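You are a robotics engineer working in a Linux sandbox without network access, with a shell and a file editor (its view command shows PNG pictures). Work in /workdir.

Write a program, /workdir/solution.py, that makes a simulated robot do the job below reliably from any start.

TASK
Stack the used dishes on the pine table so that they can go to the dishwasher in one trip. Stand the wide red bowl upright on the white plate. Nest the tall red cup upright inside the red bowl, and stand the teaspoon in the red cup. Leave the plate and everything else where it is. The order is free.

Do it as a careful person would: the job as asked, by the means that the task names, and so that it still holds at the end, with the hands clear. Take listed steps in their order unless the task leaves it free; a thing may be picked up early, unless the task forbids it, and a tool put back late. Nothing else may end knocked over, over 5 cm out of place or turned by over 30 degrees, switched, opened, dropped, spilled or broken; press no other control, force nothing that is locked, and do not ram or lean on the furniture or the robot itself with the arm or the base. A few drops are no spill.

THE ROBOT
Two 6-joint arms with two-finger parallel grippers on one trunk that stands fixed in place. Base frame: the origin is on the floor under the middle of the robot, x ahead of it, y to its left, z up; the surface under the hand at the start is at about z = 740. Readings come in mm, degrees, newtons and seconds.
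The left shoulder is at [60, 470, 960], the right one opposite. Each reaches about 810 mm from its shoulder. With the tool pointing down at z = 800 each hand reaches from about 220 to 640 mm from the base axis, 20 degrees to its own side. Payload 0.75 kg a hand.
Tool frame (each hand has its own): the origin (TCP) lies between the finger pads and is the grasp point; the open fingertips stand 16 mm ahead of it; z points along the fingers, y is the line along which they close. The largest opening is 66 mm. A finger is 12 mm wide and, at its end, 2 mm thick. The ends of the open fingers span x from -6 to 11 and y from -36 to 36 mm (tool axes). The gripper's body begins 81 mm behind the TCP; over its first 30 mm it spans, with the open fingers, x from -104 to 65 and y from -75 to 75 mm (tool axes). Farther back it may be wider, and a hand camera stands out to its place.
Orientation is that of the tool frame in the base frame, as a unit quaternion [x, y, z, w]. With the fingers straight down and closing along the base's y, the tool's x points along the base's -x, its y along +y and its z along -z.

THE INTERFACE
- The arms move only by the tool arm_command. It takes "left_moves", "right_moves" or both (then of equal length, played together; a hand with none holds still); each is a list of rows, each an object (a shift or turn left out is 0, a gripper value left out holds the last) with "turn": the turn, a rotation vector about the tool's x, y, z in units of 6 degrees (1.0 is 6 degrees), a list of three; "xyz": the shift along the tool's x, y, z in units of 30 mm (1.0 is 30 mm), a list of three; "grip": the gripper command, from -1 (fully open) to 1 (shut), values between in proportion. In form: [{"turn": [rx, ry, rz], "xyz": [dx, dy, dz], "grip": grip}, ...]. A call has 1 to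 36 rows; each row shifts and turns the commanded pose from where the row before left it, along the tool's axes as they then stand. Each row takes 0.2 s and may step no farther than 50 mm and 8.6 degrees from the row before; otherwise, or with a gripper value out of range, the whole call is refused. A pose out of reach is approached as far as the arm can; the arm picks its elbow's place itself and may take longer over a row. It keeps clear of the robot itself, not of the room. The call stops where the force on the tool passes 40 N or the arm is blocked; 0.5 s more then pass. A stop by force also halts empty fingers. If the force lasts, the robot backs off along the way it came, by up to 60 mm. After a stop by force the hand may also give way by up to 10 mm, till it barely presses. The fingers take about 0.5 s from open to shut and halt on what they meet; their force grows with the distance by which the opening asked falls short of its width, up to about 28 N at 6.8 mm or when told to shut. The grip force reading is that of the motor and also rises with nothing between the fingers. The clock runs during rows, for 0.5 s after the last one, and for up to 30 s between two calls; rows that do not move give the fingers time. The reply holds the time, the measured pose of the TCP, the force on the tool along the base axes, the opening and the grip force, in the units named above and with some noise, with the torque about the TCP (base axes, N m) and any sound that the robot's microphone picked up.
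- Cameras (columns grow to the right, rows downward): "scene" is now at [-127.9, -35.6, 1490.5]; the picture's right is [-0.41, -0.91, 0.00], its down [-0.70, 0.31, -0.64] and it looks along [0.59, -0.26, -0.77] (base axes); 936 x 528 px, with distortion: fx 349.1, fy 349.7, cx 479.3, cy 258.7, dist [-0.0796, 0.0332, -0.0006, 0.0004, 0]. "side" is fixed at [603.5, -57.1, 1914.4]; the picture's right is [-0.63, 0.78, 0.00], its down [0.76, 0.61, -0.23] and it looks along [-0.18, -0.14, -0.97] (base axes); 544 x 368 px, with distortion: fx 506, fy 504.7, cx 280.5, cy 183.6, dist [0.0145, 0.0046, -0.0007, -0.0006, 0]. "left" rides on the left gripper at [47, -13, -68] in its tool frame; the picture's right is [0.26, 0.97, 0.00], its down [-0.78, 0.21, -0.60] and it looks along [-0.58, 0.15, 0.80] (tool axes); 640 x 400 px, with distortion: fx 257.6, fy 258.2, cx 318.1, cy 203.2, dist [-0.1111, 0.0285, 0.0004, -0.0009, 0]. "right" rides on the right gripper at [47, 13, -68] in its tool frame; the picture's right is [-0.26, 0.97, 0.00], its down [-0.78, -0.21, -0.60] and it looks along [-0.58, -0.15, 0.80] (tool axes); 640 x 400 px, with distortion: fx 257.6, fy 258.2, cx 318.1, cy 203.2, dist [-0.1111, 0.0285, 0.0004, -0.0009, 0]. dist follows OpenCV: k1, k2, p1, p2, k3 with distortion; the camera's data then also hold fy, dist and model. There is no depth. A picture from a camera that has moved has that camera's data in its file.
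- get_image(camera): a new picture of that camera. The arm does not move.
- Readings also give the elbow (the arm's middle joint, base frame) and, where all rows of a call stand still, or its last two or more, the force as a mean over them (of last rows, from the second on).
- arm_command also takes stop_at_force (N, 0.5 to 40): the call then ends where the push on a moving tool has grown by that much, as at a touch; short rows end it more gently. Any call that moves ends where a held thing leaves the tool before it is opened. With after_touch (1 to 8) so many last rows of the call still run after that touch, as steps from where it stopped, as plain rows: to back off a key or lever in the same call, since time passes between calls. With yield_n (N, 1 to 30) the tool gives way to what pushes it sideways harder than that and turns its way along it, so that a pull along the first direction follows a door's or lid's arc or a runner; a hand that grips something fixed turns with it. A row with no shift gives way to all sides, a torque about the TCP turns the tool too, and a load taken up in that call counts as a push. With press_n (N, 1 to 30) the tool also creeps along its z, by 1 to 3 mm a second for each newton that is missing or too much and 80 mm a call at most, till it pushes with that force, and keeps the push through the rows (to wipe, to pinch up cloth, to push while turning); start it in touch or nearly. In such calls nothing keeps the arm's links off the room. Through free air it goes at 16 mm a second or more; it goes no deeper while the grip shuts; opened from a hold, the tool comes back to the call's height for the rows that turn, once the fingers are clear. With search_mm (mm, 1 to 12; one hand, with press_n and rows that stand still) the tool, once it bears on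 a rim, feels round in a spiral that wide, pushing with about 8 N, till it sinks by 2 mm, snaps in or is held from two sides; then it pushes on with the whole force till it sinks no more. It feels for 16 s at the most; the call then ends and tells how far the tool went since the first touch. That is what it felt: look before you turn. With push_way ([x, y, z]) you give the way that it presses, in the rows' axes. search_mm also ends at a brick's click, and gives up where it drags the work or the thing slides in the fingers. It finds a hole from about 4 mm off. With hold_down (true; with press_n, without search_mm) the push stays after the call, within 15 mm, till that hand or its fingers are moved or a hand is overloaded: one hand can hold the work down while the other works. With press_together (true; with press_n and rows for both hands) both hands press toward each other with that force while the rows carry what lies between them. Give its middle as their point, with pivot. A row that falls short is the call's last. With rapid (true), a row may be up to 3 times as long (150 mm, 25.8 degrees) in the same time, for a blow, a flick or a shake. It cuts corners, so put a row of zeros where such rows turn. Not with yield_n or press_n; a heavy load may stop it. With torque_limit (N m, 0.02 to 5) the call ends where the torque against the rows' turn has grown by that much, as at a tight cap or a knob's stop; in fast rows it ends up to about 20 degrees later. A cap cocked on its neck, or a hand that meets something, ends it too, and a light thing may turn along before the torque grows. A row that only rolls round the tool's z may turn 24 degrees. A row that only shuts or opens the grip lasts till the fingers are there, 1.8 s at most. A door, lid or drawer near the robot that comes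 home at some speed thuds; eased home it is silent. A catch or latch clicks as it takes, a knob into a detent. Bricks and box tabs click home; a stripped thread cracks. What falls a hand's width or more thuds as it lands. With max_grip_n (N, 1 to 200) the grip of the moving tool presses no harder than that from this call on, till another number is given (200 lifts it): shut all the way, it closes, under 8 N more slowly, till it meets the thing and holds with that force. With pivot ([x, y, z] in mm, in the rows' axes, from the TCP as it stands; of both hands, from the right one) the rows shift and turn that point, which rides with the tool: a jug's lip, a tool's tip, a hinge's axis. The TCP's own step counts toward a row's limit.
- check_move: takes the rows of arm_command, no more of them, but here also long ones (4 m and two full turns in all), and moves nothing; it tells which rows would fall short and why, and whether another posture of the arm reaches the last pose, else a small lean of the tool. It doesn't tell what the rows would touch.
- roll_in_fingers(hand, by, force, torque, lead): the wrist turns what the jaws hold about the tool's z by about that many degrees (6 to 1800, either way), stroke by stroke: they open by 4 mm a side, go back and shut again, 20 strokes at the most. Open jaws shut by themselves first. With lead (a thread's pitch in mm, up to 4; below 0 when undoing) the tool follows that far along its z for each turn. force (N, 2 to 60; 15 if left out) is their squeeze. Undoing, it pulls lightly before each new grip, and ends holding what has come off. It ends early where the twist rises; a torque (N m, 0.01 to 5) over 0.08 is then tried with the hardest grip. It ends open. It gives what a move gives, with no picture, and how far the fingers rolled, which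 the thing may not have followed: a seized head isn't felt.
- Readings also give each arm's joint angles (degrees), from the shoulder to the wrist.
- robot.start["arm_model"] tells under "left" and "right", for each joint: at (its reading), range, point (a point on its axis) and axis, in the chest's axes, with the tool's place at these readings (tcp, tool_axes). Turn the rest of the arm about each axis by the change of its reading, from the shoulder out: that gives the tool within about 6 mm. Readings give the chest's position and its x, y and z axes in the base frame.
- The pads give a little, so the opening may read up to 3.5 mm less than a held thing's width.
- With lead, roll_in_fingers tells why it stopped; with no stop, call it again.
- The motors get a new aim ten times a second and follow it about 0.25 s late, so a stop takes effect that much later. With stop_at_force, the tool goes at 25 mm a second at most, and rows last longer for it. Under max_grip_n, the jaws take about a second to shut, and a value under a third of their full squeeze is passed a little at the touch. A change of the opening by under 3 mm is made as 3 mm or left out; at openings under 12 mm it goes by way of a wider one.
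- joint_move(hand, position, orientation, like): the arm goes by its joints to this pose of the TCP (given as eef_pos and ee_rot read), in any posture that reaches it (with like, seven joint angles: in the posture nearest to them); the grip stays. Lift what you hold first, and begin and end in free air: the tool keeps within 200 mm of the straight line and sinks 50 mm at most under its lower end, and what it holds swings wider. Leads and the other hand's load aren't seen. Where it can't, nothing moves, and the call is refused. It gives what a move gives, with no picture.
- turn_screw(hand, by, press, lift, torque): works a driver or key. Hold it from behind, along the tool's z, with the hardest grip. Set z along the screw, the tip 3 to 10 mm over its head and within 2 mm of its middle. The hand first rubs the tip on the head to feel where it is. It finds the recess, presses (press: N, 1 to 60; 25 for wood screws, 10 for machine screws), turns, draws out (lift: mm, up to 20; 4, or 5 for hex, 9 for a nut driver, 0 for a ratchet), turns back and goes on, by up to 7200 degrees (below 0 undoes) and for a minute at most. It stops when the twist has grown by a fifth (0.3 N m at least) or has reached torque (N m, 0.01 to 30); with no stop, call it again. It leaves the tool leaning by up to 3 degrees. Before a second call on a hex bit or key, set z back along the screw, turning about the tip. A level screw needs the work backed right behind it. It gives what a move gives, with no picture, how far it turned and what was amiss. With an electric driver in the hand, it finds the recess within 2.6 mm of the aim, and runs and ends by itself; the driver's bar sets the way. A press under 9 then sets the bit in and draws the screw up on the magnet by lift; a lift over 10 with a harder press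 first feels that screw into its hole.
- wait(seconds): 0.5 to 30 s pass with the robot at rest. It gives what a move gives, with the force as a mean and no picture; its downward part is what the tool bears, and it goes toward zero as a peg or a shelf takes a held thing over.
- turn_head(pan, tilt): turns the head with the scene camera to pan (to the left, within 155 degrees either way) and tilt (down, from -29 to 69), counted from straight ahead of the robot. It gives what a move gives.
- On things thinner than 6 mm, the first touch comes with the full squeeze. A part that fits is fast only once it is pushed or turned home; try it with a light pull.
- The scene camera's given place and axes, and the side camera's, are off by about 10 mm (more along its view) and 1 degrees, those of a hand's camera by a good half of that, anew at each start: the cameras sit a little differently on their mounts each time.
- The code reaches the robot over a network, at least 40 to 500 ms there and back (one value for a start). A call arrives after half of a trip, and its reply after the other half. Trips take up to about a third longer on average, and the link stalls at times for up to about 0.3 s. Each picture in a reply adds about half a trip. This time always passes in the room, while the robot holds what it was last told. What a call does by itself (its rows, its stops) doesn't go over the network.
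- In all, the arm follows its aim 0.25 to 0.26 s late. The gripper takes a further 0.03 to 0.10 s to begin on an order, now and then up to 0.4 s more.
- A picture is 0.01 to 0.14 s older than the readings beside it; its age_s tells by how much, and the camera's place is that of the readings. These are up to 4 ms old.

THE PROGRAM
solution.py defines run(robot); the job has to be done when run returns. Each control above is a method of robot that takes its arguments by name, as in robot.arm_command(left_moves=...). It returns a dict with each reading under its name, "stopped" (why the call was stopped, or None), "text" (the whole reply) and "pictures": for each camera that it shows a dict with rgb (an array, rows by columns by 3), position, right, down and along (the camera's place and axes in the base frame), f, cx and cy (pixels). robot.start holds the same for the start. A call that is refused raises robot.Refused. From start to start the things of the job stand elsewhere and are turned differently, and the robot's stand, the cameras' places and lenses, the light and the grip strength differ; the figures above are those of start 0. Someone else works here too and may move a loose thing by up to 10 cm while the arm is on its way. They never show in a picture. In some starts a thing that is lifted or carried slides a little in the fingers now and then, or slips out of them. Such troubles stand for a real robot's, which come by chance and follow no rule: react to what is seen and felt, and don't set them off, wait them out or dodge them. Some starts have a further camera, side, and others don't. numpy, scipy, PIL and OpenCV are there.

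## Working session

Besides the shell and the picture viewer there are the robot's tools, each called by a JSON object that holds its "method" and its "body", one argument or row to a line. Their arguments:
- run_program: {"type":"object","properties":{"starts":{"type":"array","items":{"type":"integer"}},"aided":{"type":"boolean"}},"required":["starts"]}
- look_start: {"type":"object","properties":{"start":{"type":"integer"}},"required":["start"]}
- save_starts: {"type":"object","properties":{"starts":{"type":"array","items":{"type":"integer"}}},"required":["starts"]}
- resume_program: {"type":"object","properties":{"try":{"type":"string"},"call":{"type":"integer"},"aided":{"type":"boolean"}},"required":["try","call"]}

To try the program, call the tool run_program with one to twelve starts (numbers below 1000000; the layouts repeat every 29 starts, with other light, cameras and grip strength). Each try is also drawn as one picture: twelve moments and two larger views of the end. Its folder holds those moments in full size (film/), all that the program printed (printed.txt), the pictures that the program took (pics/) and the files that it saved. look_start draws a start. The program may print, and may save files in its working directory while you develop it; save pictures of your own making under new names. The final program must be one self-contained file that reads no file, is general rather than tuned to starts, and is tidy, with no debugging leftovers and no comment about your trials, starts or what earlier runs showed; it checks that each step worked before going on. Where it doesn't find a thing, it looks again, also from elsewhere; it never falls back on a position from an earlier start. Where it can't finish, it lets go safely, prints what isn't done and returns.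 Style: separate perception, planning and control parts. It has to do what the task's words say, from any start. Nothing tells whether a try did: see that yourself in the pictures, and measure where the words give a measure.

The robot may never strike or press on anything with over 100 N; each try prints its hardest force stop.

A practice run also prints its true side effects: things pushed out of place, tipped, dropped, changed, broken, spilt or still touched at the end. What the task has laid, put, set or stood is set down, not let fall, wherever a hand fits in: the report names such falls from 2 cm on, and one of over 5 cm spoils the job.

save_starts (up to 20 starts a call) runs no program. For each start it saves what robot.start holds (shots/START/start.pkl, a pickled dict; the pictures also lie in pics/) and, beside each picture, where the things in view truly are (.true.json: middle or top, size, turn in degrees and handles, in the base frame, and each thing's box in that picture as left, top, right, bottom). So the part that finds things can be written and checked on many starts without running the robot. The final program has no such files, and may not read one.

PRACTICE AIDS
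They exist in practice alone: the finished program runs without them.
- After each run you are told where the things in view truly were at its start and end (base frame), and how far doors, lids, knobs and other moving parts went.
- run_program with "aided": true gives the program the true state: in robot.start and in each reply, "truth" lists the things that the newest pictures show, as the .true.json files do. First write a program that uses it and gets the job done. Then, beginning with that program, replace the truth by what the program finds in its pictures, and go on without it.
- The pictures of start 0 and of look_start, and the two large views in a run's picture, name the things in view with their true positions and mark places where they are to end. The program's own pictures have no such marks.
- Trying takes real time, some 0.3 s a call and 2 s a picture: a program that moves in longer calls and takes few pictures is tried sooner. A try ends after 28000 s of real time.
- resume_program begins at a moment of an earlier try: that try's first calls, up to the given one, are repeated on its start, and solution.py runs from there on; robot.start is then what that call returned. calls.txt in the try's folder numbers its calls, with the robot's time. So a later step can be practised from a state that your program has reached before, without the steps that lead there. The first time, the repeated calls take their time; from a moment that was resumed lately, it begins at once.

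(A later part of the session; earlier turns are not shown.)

```bash
cd /workdir && ls && wc -l src/*.py && cat build.sh
```

```text
__pycache__
brief.sh
build.sh
calib.py
calib2.py
calib3.py
calib_poses.pkl
e1.py
e2.py
e3.py
ed.py
lib.py
lst.py
mont.py
pics
runs
shots
show.py
solution.py
src
src_bak_012
src_bak_014
src_bak_017
start0
t1.py
t10.py
t11.py
t12.py
t13.py
t14.py
t15.py
t16.py
t17.py
t18.py
t19.py
t2.py
t20.py
t21.py
t22.py
t23.py
t24.py
t3.py
t4.py
t5.py
t6.py
t7.py
t8.py
t9.py
v
    70 src/base0.py
    70 src/dev.py
    29 src/exp1.py
    29 src/exp2.py
    27 src/exp3.py
    18 src/exp4.py
   344 src/p1_geometry.py
   607 src/p2_perception.py
   347 src/p3_planning.py
   162 src/p4_control.py
   423 src/p5_job.py
    82 src/vis0.py
    14 src/x1.py
    30 src/x2.py
    32 src/x3.py
    20 src/x4.py
    55 src/x5.py
  2359 total
#!/bin/bash
# ./build.sh        -> dev build (logging);   ./build.sh final -> clean program
cd /workdir
if [ "$1" = final ]; then cat src/p[1-9]_*.py > solution.py; else cat src/p[1-9]_*.py $1 src/dev.py > solution.py; fi
python3 -m py_compile solution.py && wc -l solution.py
```

```bash
cd /workdir && cat src/p1_geometry.py
```

```text
"""Stack the dishes: the bowl on the plate, the cup in the bowl, the teaspoon in the cup.

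Parts: geometry and models, perception, planning, control, and the job itself.
Units are mm and degrees; poses are 4 x 4 matrices in the base frame.
"""
from dataclasses import dataclass, field, replace
from itertools import product

import cv2
import numpy as np
from scipy.spatial import cKDTree
from scipy.spatial.transform import Rotation

# ======================================================================================
# Geometry and models
# ======================================================================================

X, Y, Z = np.eye(3)
SIDES = ("left", "right")
TABLE_Z = 740.0
PLATFORM_TOP, PLATFORM_FRONT = 833.0, 192.0  # the slab that the arms stand on
TRUNK_FRONT = 25.0


class Trouble(Exception):
    """A step did not work; the job looks again and tries anew."""


def other_side(side):
    return SIDES[1 - SIDES.index(side)]


def unit(v):
    return v / np.maximum(np.linalg.norm(v, axis=-1, keepdims=True), 1e-9)


def grid(*axes):
    """All combinations of the values on the axes, one to a row."""
    return np.stack(np.meshgrid(*axes, indexing="ij"), -1).reshape(-1, len(axes)).astype(float)


def span(half, step):
    return np.arange(-half, half + step / 2, step)


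def shift(offset):
    offset = np.asarray(offset, float)
    pose = np.tile(np.eye(4), offset.shape[:-1] + (1, 1))
    pose[..., :3, 3] = offset
    return pose


def spin(rotvec):
    """The pose that turns by a rotation vector."""
    rotvec = np.asarray(rotvec, float)
    pose = shift(np.zeros(rotvec.shape))
    matrices = Rotation.from_rotvec(np.nan_to_num(rotvec).reshape(-1, 3), degrees=True).as_matrix()
    pose[..., :3, :3] = matrices.reshape(rotvec.shape + (3,))
    return pose


def turn(axis, angle):
    return spin(np.asarray(angle, float)[..., None] * axis)


def rotvec_of(pose):
    return Rotation.from_matrix(pose[..., :3, :3]).as_rotvec(degrees=True)


def inverse(pose):
    back = shift(np.zeros(pose.shape[:-2] + (3,)))
    back[..., :3, :3] = np.swapaxes(pose[..., :3, :3], -1, -2)
    return back @ shift(-pose[..., :3, 3])


def carry(pose, points):
    """Points (n, 3) given in the frames of the poses, in the base frame."""
    return points @ np.swapaxes(pose[..., :3, :3], -1, -2) + pose[..., None, :3, 3]


def twist_about(point, twist):
    """The motion that turns by twist[:3] about the point and shifts by twist[3:]."""
    return shift(point + twist[3:]) @ spin(twist[:3]) @ shift(-point)


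def blend(start, end, parts):
    """Poses on the straight way from one pose to another."""
    parts = np.asarray(parts, float)[:, None]
    poses = start @ spin(parts * rotvec_of(inverse(start) @ end))
    poses[:, :3, 3] = start[:3, 3] + parts * (end[:3, 3] - start[:3, 3])
    return poses


def resample(rows, marks, at):
    """Interpolate the rows, which belong to the marks, at other marks."""
    return np.stack([np.interp(at, marks, column) for column in np.transpose(rows)], -1)


def angle_between(a, b):
    return np.degrees(np.arccos(np.clip(np.sum(unit(a) * unit(b), -1), -1, 1)))


def upright_to(axis):
    """The least turn that takes z to the axis."""
    return spin(unit(np.cross(Z, axis) + 1e-7 * X) * np.asarray(angle_between(axis, Z))[..., None])


def as_balls(points, radius=0.0):
    return np.concatenate([points, np.broadcast_to(radius, points.shape[:-1])[..., None]], -1)


def circle(radius, height, count):
    a = np.arange(count) * 2 * np.pi / count
    return np.c_[radius * np.cos(a), radius * np.sin(a), np.full(count, float(height))]


@dataclass(frozen=True)
class Shape:
    """A dish as a thin shell of revolution about z, with its foot at z = 0."""

    name: str
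    colour: str
    heights: tuple
    radii: tuple
    floor_radius: float
    floor_height: float

    @property
    def height(self):
        return self.heights[-1]

    @property
    def rim(self):
        return self.radii[-1]

    def radius(self, z):
        return np.interp(z, self.heights, self.radii)

    def slope(self, z):
        return (self.radius(z + 1) - self.radius(z - 1)) / 2

    def skin(self, scale=1.0):
        """Points spread over the wall."""
        levels = np.linspace(3, self.height - 1, 6)
        return np.concatenate([circle(self.radius(z) * scale, z, 16) for z in levels])

    def distance(self, points):
        """Distance from points in the dish's frame to its wall or floor."""
        z, r = points[..., 2], np.hypot(points[..., 0], points[..., 1])
        beyond = np.maximum(np.maximum(z - self.height, -z), 0)
        wall = np.hypot(beyond, r - self.radius(z) + WALL / 2) - WALL / 2
        floor = np.hypot(np.maximum(r - self.floor_radius, 0),
                         np.maximum(np.maximum(z - self.floor_height, -z), 0))
        return np.minimum(wall, floor)


WALL = 2.5
PLATE = Shape("plate", "white", (0, 7, 20), (60, 70, 99.7), 62, 6.5)
BOWL = Shape("bowl", "red", (0, 6, 15, 25, 40, 55, 72, 89),
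             (28, 29.7, 31.2, 34.2, 40.3, 46.4, 53.9, 63.1), 26.3, 8)
CUP = Shape("cup", "red", (0, 6, 40, 75, 110, 146), (28.4, 31.5, 32.7, 33.5, 34.3, 35.5), 28.4, 7)
SUPPORT = {BOWL: PLATE, CUP: BOWL}
SEAT = {BOWL: 6.5, CUP: 19.0}  # height of a dish's foot over the foot of its support
PLAY = {BOWL: 20.0, CUP: 10.0}  # how far from the middle of its support a dish may stand


@dataclass
class Dish:
    """A dish, and how sure its pose is: across (mm), in height (mm) and in tilt (degrees)."""

    shape: Shape
    pose: np.ndarray
    doubt: tuple = (30.0, 0.3, 0.1)

    @property
    def foot(self):
        return self.pose[:3, 3]

    @property
    def tilt(self):
        return angle_between(self.pose[:3, 2], Z)

    def local(self, points):
        return (points - self.foot) @ self.pose[:3, :3]

    def moved_from(self, pose):
        """How far the foot or the rim lies from where it would in another pose."""
        axis = np.array([0 * Z, self.shape.height * Z])
        return np.linalg.norm(carry(self.pose, axis) - carry(pose, axis), axis=1).max()


# The spoon's frame has its origin under the handle's end, x toward its bowl and z up.
# Its cross-sections are: x, half its width, z.
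SPOON = np.array([[0, 3.5, 2.5], [10, 4.7, 2], [22, 4.8, 2.3], [50, 3.9, 7.2], [86, 2.4, 13], [96, 4, 11.5],
                  [103, 10, 10.5], [111, 13.6, 10], [119, 14.5, 10], [127, 12.8, 10], [135, 8, 10], [140, 2, 10]])
SPOON_TIP = SPOON[-1] * [1, 0, 1]
SPOON_MIDDLE = np.array([70.0, 0, 0])


def spoon_points():
    """Points along both edges of the spoon."""
    return np.r_[SPOON, SPOON * [1, -1, 1]]


# The hand in the tool frame. A finger's cross-sections are: z, least x, greatest x, thickness.
FULL_OPENING = 66.0
FINGER = np.array([[16, -1, 9, 2], [0, -4, 13, 7], [-20, -10, 18, 14], [-40, -21, 27, 24],
                   [-60, -28, 28, 27]], float)
FINGER_OUTLINE = np.array([[-6, 0, -14], [-0.7, 0, 16], [8.9, 0, 16], [8.9, 1.6, 16], [16.3, 11, -14]])
PAD_X = 4.0
PINCH = np.array([PAD_X, 0, 14])  # where the fingertips hold the spoon
HAND_BALLS = np.array(
    [[0, y, -88, 27] for y in (-58, -30, 0, 30, 58)]
    + [[50, y, -78, 17] for y in (-13, 13)]
    + [[-88, 0, -113, 32], [-50, 0, -115, 25], [0, 0, -125, 38], [0, 0, -165, 40], [0, 0, -200, 42]],
    float)


def finger_points(opening, step=5.0):
    """Points along the edges of both fingers."""
    z = np.arange(16, -61, -step)
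    low, high, thick = (np.interp(-z, -FINGER[:, 0], FINGER[:, k]) for k in (1, 2, 3))
    return np.concatenate([np.c_[x, sign * (opening / 2 + y), z]
                           for x in (low, high) for y in (0 * z, thick) for sign in (-1, 1)])


class Kinematics:
    """A six-joint arm with a roll, pitch, roll wrist. All methods take batches."""

    JOINTS = [0, 1, 3, 4, 5, 6]  # the third of the seven readings is a fixed joint
    LINK_TO_TOOL = turn(Y, 90)

    def __init__(self, model, chest):
        points, axes = np.array(model["point"]), np.array(model["axis"])
        self.shoulder = points[1] + chest
        upper = points[3] - points[1]
        self.upper = np.linalg.norm(upper)
        self.fore = np.linalg.norm(points[5] - points[3])
        self.hand = np.linalg.norm(model["tcp"] - points[5])
        self.sense = np.sign(axes[0][2])
        self.crank = np.degrees(np.arcsin(unit(upper) @ np.cross(axes[1], Z))) - model["at"][1]
        self.low, self.high = np.array(model["range"])[self.JOINTS].T

    def frames(self, q):
        """The frame after each joint, with x along the link, and last the tool's."""
        waist = shift(self.shoulder) @ turn(Z, self.sense * q[..., 0])
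        upper = waist @ turn(Y, q[..., 1] + self.crank - 90)
        fore = upper @ shift(self.upper * X) @ turn(Y, q[..., 2] - self.crank)
        rolled = fore @ shift(self.fore * X) @ turn(X, self.sense * q[..., 3])
        pitched = rolled @ turn(Y, q[..., 4])
        hand = pitched @ turn(X, self.sense * q[..., 5])
        return waist, upper, fore, rolled, pitched, hand, hand @ shift(self.hand * X) @ self.LINK_TO_TOOL

    def forward(self, q):
        return self.frames(q)[-1]

    def links(self, q):
        """Balls that cover the upper arm and the forearm."""
        _, upper, fore, *_ = self.frames(q)
        parts = np.linspace(0.15, 1, 6)[:, None] * X
        return as_balls(np.concatenate([carry(upper, parts * self.upper), carry(fore, parts * self.fore)], -2), 48.0)

    def twists(self, q, point):
        """For each joint, the turn and the shift of the point that one degree gives (6 x 6)."""
        columns = []
        for frame, axis in zip(self.frames(q), (Z * self.sense, Y, Y, X * self.sense, Y, X * self.sense)):
            axis = frame[:3, :3] @ axis
            columns.append(np.r_[axis, np.radians(np.cross(axis, point - frame[:3, 3]))])
        return np.array(columns).T

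    def solve(self, pose):
        """Joint angles for a pose of the tool, elbow up and wrist bent down; NaN out of reach."""
        wrist = pose[..., :3, 3] - self.hand * pose[..., :3, 2] - self.shoulder
        reach = np.linalg.norm(wrist, axis=-1)
        reach = np.where((reach < self.upper + self.fore) & (reach > 100), reach, np.nan)
        waist = np.degrees(np.arctan2(wrist[..., 1], wrist[..., 0]))
        lift = np.arccos((self.upper**2 + reach**2 - self.fore**2) / (2 * self.upper * reach))
        bend = np.arccos((reach**2 - self.upper**2 - self.fore**2) / (2 * self.upper * self.fore))
        shoulder = 90 - np.degrees(np.arcsin(wrist[..., 2] / reach) + lift) - self.crank
        elbow = np.degrees(bend) + self.crank
        rest = turn(Y, 90 - shoulder - elbow) @ turn(Z, -waist) @ pose @ inverse(self.LINK_TO_TOOL)
        pitch = np.degrees(np.arccos(np.clip(rest[..., 0, 0], -1, 1)))
        roll = np.degrees(np.arctan2(rest[..., 1, 0], -rest[..., 2, 0]))
        twist = np.degrees(np.arctan2(rest[..., 0, 1], rest[..., 0, 2]))
        return np.stack([self.sense * waist, shoulder, elbow, self.sense * roll, pitch, self.sense * twist], -1)


@dataclass
class Load:
    """A thing in a hand: a dish's shape, or None for the spoon, and the tool's pose in its frame."""

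    side: str
    shape: Shape
    grip: np.ndarray

    def points(self, tool):
        """Points that the thing takes up, for poses of the tool; the spoon may also swing down."""
        if self.shape:
            return carry(tool @ inverse(self.grip), self.shape.skin())
        overhang = SPOON_TIP[0] - 2 * carry(self.grip, PINCH[None])[0, 0]
        plumb = carry(tool, PINCH[None]) - np.linspace(0, 1.2 * max(overhang, 0), 5)[:, None] * Z
        plumb[..., 2] = np.maximum(plumb[..., 2], TABLE_Z + 40)
        return np.concatenate([carry(tool @ inverse(self.grip), spoon_points()), plumb], -2)


@dataclass
class Scene:
    """What is known to be on the table."""

    dishes: dict = field(default_factory=dict)  # Shape -> Dish
    spoon: np.ndarray = None  # its pose, if it has been found
    clutter: cKDTree = None  # points that fill the other things
    spots: np.ndarray = None  # points on the table, well inside its edge

    def seat(self, shape):
        """Where a dish's foot belongs."""
        return self.dishes[SUPPORT[shape]].foot + SEAT[shape] * Z

    def seated(self, shape):
        """Whether a dish stands upright in the middle of its support."""
        if shape not in self.dishes or SUPPORT[shape] not in self.dishes:
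            return False
        dish = self.dishes[shape]
        miss = dish.foot - self.seat(shape)
        return np.hypot(*miss[:2]) < PLAY[shape] and abs(miss[2]) < 9 and dish.tilt < 7

    def rests_in(self, shape, other):
        """Whether one dish is in or over another."""
        return np.hypot(*self.dishes[other].local(self.dishes[shape].foot)[:2]) < other.rim

    def without(self, *shapes):
        return replace(self, dishes={shape: dish for shape, dish in self.dishes.items() if shape not in shapes})

    def clearance(self, balls):
        """Least distance from balls (..., n, 4) to the platform and the things on the table."""
        points = np.nan_to_num(balls[..., :3])
        gaps = np.hypot(np.maximum(points[..., 0] - PLATFORM_FRONT, 0), np.maximum(points[..., 2] - PLATFORM_TOP, 0))
        for dish in self.dishes.values():
            gaps = np.minimum(gaps, dish.shape.distance(dish.local(points)))
        if self.clutter is not None:
            gaps = np.minimum(gaps, self.clutter.query(points, distance_upper_bound=100)[0])
        return (gaps - balls[..., 3]).min(-1)
```

```bash
cd /workdir && sed -n 1,330p src/p2_perception.py
```

```text
# ======================================================================================
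# Perception
# ======================================================================================

def ramp(value, zero, one):
    return np.clip((value - zero) / (one - zero), 0, 1).astype(np.float32)


class View:
    """A picture, its camera, and for each pixel how much it looks like each material."""

    def __init__(self, camera, picture, joints=None):
        self.camera, self.joints = camera, joints
        self.image = np.asarray(picture["rgb"], np.float32)
        self.size = np.array(self.image.shape[1::-1])
        axes = np.array([picture["right"], picture["down"], picture["along"]]).T
        self.given = shift(picture["position"]) @ spin(Rotation.from_matrix(axes).as_rotvec(degrees=True))
        self.pose = self.given
        self.focus = np.array([picture["f"], picture.get("fy", picture["f"])], float)
        self.centre = np.array([picture["cx"], picture["cy"]], float)
        self.lens = np.array(picture.get("dist", np.zeros(5)), float)
        self.maps = self._materials()
        self.maps["robot"] = self.maps["dark"]

    def _materials(self):
        r, g, b = cv2.GaussianBlur(self.image, (0, 0), 0.7).transpose(2, 0, 1)
        pine = (r > 50) & (g > 0.5 * r) & (g < 0.78 * r) & (b < 0.5 * r)
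        level = 110.0
        if pine.sum() > 2000:  # the table top sets the white balance and the exposure
            g = g * 0.65 / np.median(g[pine] / r[pine])
            b = b * 0.34 / np.median(b[pine] / r[pine])
            level = np.median(r[pine])
        green, blue, light = (g + 3) / (r + 4), b / (r + 4), r / level
        pink = ramp((g - b) / np.maximum(r - b, 1), 0.22, 0.1) * ramp(green, 0.75, 0.6) * ramp(light, 0.7, 1)
        red = np.maximum(ramp(green, 0.56, 0.36), pink) * ramp(r - g, 6, 14)
        return {
            "red": red,
            "tone": np.dstack([np.log(light + 0.1), 2.5 * np.minimum(blue, 1), ramp(blue, 0.4, 0.7) * (1 - red)]).astype(np.float32),
            "white": ramp(b / level, 0.55, 1.05) * ramp(blue, 0.6, 0.75) * (1 - red),
            "dark": ramp(light, 0.8, 0.6) * ramp(green, 0.5, 0.6) * ramp(blue, 0.45, 0.6) * ramp(g - np.maximum(r, b), 16, 8),
            "wood": ramp(green, 0.46, 0.54) * ramp(green, 0.9, 0.82) * ramp(blue, 0.7, 0.55) * (1 - red),
        }

    @property
    def eye(self):
        return self.pose[:3, 3]

    def project(self, points):
        return self.pixels((points - self.eye) @ self.pose[:3, :3])

    def pixels(self, points):
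        """Pixels of points in the camera's frame; what lies behind it lands far outside."""
        depth = np.maximum(points[..., 2], 1e-3)
        x, y = np.clip(points[..., 0] / depth, -3, 3), np.clip(points[..., 1] / depth, -3, 3)
        k1, k2, p1, p2, k3 = self.lens
        r2 = np.minimum(x * x + y * y, 4)
        gain = 1 + r2 * (k1 + r2 * (k2 + r2 * k3))
        bent = np.stack([x * gain + 2 * p1 * x * y + p2 * (r2 + 2 * x * x),
                         y * gain + p1 * (r2 + 2 * y * y) + 2 * p2 * x * y], -1)
        return bent * self.focus + self.centre

    def onto_plane(self, pixels, height):
        """Where the rays through the pixels meet a level plane."""
        matrix = np.array([[self.focus[0], 0, self.centre[0]], [0, self.focus[1], self.centre[1]], [0, 0, 1]])
        flat = cv2.undistortPoints(np.asarray(pixels, float).reshape(-1, 1, 2), matrix, self.lens)[:, 0]
        rays = np.c_[flat, np.ones(len(flat))] @ self.pose[:3, :3].T
        return self.eye + rays * ((height - self.eye[2]) / np.minimum(rays[:, 2:], -1e-3))

    def shows(self, pixels, border=3):
        return ((pixels > border) & (pixels < self.size - 1 - border)).all(-1)

    def mark_robot(self, balls, solids=()):
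        """Note which pixels the robot may cover, given as balls and as the corners of convex solids."""
        mask = np.zeros(self.image.shape[:2], np.uint8)
        depths = (balls[:, :3] - self.eye) @ self.pose[:3, 2]
        for pixel, depth, radius in zip(self.project(balls[:, :3]), depths, balls[:, 3]):
            if depth > 1.5 * radius:
                cv2.circle(mask, tuple(pixel.astype(int)), int(self.focus[0] * radius / depth), 1, -1)
        for corners in solids:
            cv2.fillConvexPoly(mask, cv2.convexHull(self.project(corners).astype(np.int32)), 1)
        self.maps["robot"] = np.maximum(self.maps["dark"], cv2.dilate(mask, np.ones((5, 5))))

    def silhouette(self, dish, grow=0):
        """Mask of the pixels that a dish covers."""
        mask = np.zeros(self.image.shape[:2], np.uint8)
        rings = [self.project(carry(dish.pose, circle(r + grow, z, 32)))
                 for z, r in zip(dish.shape.heights, dish.shape.radii)]
        for pair in zip(rings, rings[1:]):
            cv2.fillConvexPoly(mask, cv2.convexHull(np.round(np.concatenate(pair)).astype(np.int32)), 1)
        return mask


def sample(layer, pixels):
    """Bilinear look-up at pixels of any shape; zero outside the picture."""
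    flat = pixels.reshape(-1, 2).astype(np.float32)
    padded = np.zeros((-(-max(len(flat), 1) // 1024) * 1024, 2), np.float32)
    padded[:len(flat)] = flat
    values = cv2.remap(layer, padded.reshape(-1, 1024, 2), None, cv2.INTER_LINEAR)
    return values.reshape((len(padded),) + layer.shape[2:])[:len(flat)].reshape(pixels.shape[:-1] + layer.shape[2:])


def climb(score, start, steps, rounds=3):
    """Maximise score(rows of parameters) on ever finer grids round the start."""
    best, steps = np.array(start, float), np.array(steps, float)
    offsets = grid(*[span(2, 1)] * len(best))
    offsets = offsets[np.argsort(np.abs(offsets).sum(1), kind="stable")]
    for _ in range(rounds):
        trials = best + offsets * steps
        scores = score(trials)
        best, steps = trials[np.argmax(scores)], steps / 2
    return best, scores.max()


def find_mount(view, tool, opening):
    """How far a hand camera sits from its given place, in its own axes, judged by the fingertips."""
    parts = np.linspace(0.1, 0.9, 12)[:, None]
    points, tangents = [], []
    for sign, k in product((1, -1), (0, 1, 3)):
        a, b = (FINGER_OUTLINE[k:k + 2] + opening / 2 * Y) * [1, sign, 1]
        points.append(a + parts * (b - a))
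        tangents.append(0 * parts + 0.1 * sign * unit(b - a))
    points, tangents = np.concatenate(points), np.concatenate(tangents)
    seen, ahead = (carry(inverse(view.given) @ tool, p) for p in (points, points + tangents))
    normals = unit(view.pixels(ahead) - view.pixels(seen))[:, ::-1] * [1, -1]

    def contrast(blur):
        shade = np.log(cv2.GaussianBlur(view.image[..., 0], (0, 0), blur) + 10)

        def score(shifts):
            pixels = view.pixels(seen - shifts[:, None])
            outer, inner = (sample(shade, pixels + sign * 1.5 * blur * normals) for sign in (1, -1))
            return np.tanh((outer - inner) / 0.8).mean(-1)
        return score

    shifts = grid(span(14, 2), span(14, 2), span(22, 2))
    return climb(contrast(1.0), shifts[np.argmax(contrast(2.2)(shifts))], [1, 1, 1], 4)


# ---- Dishes: a coarse search by colour, then a fit of their outlines -----------------

def hidden(shape, eye, points, hollow=False):
    """Which points a dish hides from the eye, all in the dish's frame."""
    way = points[:, None] + unit(eye - points)[:, None] * (1.5 + 260 * np.linspace(0, 1, 40) ** 2)[:, None]
    level = (way[..., 2] > 0) & (way[..., 2] < shape.height)
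    outside = np.hypot(way[..., 0], way[..., 1]) - shape.radius(way[..., 2])
    within = (level & (outside < -0.7)).any(1)
    return within & (level & (outside > -WALL)).any(1) if hollow else within


def outline(shape, eye):
    """Points on a dish's outline and inner floor edge, their tangents, and which are of the floor."""
    points = [circle(shape.rim, shape.height, 90)]
    if shape.colour == "white":
        return points[0], np.cross(Z, points[0]), np.zeros(90, bool)
    points.append(circle(shape.radii[0], 0, 44))
    tangents = [np.cross(Z, ring) for ring in points]
    z = np.arange(2.0, shape.height - 1, 4)
    cosine = (shape.radius(z) + shape.slope(z) * (eye[2] - z)) / max(np.hypot(*eye[:2]), 1e-3)
    z, cosine = z[np.abs(cosine) < 0.97], cosine[np.abs(cosine) < 0.97]
    for sign in (-1, 1):
        a = np.arctan2(eye[1], eye[0]) + sign * np.arccos(cosine)
        points.append(np.c_[shape.radius(z) * np.cos(a), shape.radius(z) * np.sin(a), z])
        tangents.append(np.c_[shape.slope(z) * np.cos(a), shape.slope(z) * np.sin(a), np.ones(len(z))])
    points, tangents = np.concatenate(points), np.concatenate(tangents)
    keep = ~hidden(shape, eye, points)
    for behind in (8, 25, 90):  # an edge in front of the same dish has too little contrast
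        keep &= ~hidden(shape, eye, points + behind * unit(points - eye))
    floor = circle(shape.floor_radius, shape.floor_height, 44)
    floor = floor[~hidden(shape, eye, floor, hollow=True)]
    return (np.r_[points[keep], floor], np.r_[tangents[keep], np.cross(Z, floor)],
            np.arange(keep.sum() + len(floor)) >= keep.sum())


@dataclass
class Edges:
    """Outline points of a dish, with the edge pixels and normals that were found for them."""

    points: np.ndarray
    pixels: np.ndarray
    normals: np.ndarray
    expected: int  # how many outline points were in clear view


def find_edges(view, dish, others, reach):
    """Look for a dish's edges up to reach pixels to both sides of where they should be.

    Most are steps in colour. The floor's edge, and edges in front of a dish of the same colour,
    are only steps in brightness, and are looked for once the dish is nearly in place.
    """
    points, tangents, floor = outline(dish.shape, dish.local(view.eye))
    world = carry(dish.pose, points)
    twins = np.zeros(view.image.shape[:2], np.float32)
    keep = view.shows(view.project(world))
    for other in others:
        if other.shape is not PLATE:
            keep &= ~hidden(other.shape, other.local(view.eye), other.local(world), hollow=True)
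        if other.shape.colour == dish.shape.colour:
            twins = np.maximum(twins, view.silhouette(other, 2))
    faint = floor | (sample(twins, view.project(world)) > 0.5)
    keep &= ~faint | (reach < 4)
    points, tangents, floor, faint = points[keep], tangents[keep], floor[keep], faint[keep]
    pixels = view.project(world[keep])
    along = unit(view.project(carry(dish.pose, points + 0.1 * unit(tangents))) - pixels)
    normals = along[:, ::-1] * [1, -1]
    outward = view.project(carry(dish.pose, points * [1.01, 1.01, 1])) - pixels
    normals *= np.sign(np.sum(normals * outward, 1))[:, None]

    offsets = span(reach + 2.5, 0.5)
    line = pixels[:, None] + normals[:, None] * offsets[:, None]
    colours, member, dark = (sample(layer, line) for layer in
                             (view.image, view.maps[dish.shape.colour], view.maps["dark"]))
    shade = np.log(colours[..., 0] + 8)
    brighter = np.tanh((shade[:, 8:-2] - shade[:, 2:-8]) / 0.4)
    step = np.select([floor[:, None], faint[:, None]],
                     [brighter, np.abs(brighter) * member[:, 10:] * member[:, :-10]], member[:, :-10] - member[:, 10:])
    best = np.argmax(step - 0.2 * np.abs(offsets[5:-5]) / reach, 1)
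    rows, window = np.arange(len(points))[:, None], best[:, None] + np.arange(11)
    near = colours[rows, window]
    profile = np.einsum("ijk,ik->ij", near, near[:, -2:].mean(1) - near[:, :2].mean(1))
    weights = np.maximum(np.diff(profile), 0) ** 2
    offset = offsets[best + 5] + weights @ span(2.25, 0.5) / (weights.sum(1) + 1e-9)
    found = pixels + normals * offset[:, None]
    good = (step[rows[:, 0], best] > 0.5) & view.shows(found)
    good &= faint | (dark[rows, window].max(1) < 0.5) & (sample(twins, found) < 0.5)
    clear = ~faint & (sample(view.maps["robot"], line).max(1) < 0.5)
    return Edges(points[good], found[good], normals[good], int(np.sum(good | clear)))


def evidence(view, shape, others, blur=0.0):
    """Per pixel: 1 where it has the dish's colour, 0 where something may hide it, else -1."""
    layer = 2 * view.maps[shape.colour] - 1
    layer = np.where(layer < 0, layer * (1 - view.maps["robot"]), layer)
    if shape is PLATE:
        layer *= 1 - view.maps["red"]
    for other in others:
        if other.shape.colour == shape.colour:
            layer *= 1 - view.silhouette(other, 2)
    return cv2.GaussianBlur(layer, (0, 0), blur) if blur else layer


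def likeness(view, layer, shape, poses):
    """How well a dish in each of the poses agrees with the evidence; 1 is a full match."""
    def mean(values, points, judge=lambda v: v):
        seen = carry(inverse(view.pose) @ poses, points)
        return judge(sample(values, view.pixels(seen))).mean(-1)

    def strict(v):
        return np.where(v < 0, 2.5 * v, v)

    if shape is not PLATE:
        return mean(layer, shape.skin(0.93), strict)
    face = np.r_[circle(0.93 * shape.rim, shape.height, 32), circle(0.6 * shape.rim, shape.floor_height, 12)]
    halo = circle(1.15 * shape.rim, shape.height, 32)
    return np.minimum(mean(layer, face, strict), 2 * mean(view.maps["wood"], halo)) \
        - 0.5 * mean(view.maps["white"], halo)


class Rig:
    """Estimates where the hands and the cameras truly are, from pictures of the dishes.

    The state holds the scene camera's twist, and for each arm its joint offsets, the shift
    of its base and the twist of its camera on the mount. It is refined with every good look.
    """

    ARM_SPREAD = [1, 0.8, 1, 2.5, 2.5, 4] + [4] * 3 + [0.6] * 3 + [7] * 3
    SPREAD = np.array([1.2] * 3 + [14] * 3 + ARM_SPREAD * 2)
    VIEW_SPREAD = {"scene": [0.05] * 3 + [0.7] * 3, "left": [0.3] * 3 + [1.5] * 3, "right": [0.3] * 3 + [1.5] * 3}

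    def __init__(self, kinematics):
        self.kinematics = kinematics
        self.state = np.zeros(len(self.SPREAD))
        self.information = np.diag(1 / self.SPREAD**2)

    @staticmethod
    def _slots(side):
        first = 6 + 15 * SIDES.index(side)
        return slice(first, first + 6), slice(first + 6, first + 9), slice(first + 9, first + 15)

    def hand_pose(self, side, joints):
        offsets, base, _ = self._slots(side)
        return shift(self.state[base]) @ self.kinematics[side].forward(joints + self.state[offsets])

    def joints_for(self, side, pose):
        offsets, base, _ = self._slots(side)
        return self.kinematics[side].solve(shift(-self.state[base]) @ pose) - self.state[offsets]

    def learn_mount(self, side, displacement):
        """Take in a direct measurement of a hand camera's shift, given in the camera's axes."""
        rows = np.zeros((3, len(self.state)))
        rows[:, self._slots(side)[2]] = np.c_[[[0, 1.6, 0], [-1.6, 0, 0], [0, 0, 0]], np.eye(3)]
        self.information = self.information + rows.T @ rows
        self.state = self.state + np.linalg.solve(self.information, rows.T @ (displacement - rows @ self.state))

    def place(self, view, state=None):
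        """Set a view's camera pose. Returns how its twist depends on the state."""
        state = self.state if state is None else state
        pose, slopes, mount = view.given, np.zeros((6, len(state))), slice(0, 6)
        if view.camera in SIDES:
            arm = self.kinematics[view.camera]
            offsets, base, mount = self._slots(view.camera)
            pose = shift(state[base]) @ arm.forward(view.joints + state[offsets]) \
                @ inverse(arm.forward(view.joints)) @ pose
            slopes[:, offsets] = arm.twists(view.joints + state[offsets], pose[:3, 3])
            slopes[3:, base] = np.eye(3)
        view.pose = pose @ shift(state[mount][3:]) @ spin(state[mount][:3])
        slopes[:, mount] = np.kron(np.eye(2), pose[:3, :3])
        return slopes

    def aim(self, view, dishes):
        """The turn of a not yet calibrated camera that brings the dishes onto their colours."""
        self.place(view)
        layers = [evidence(view, dish.shape, [], 2.0) for dish in dishes]

        def score(turns):
            back = shift(view.eye) @ spin(-turns) @ shift(-view.eye)
            return sum(likeness(view, layer, dish.shape, back @ dish.pose) for dish, layer in zip(dishes, layers))

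        turns = grid(*[span(12, 2)] * 3)
        return climb(score, turns[np.argmax(score(turns) - 0.01 * np.linalg.norm(turns, axis=1))], [1] * 3, 2)[0]

    def fit(self, views, dishes, learn=False, turns=None, reaches=(9, 5, 3, 2, 2)):
        """Fit cameras and dishes to the outlines in all views at once.

        Returns the dishes and, for each, the count of outline points that match and the
        count of those that should.
        """
        known = len(self.state)
        first_dish = known + 6 * len(views)
        spread = np.concatenate([self.VIEW_SPREAD[view.camera] for view in views]
                                + [np.array(dish.doubt)[[2, 2, 2, 0, 0, 1]] for dish in dishes])
```

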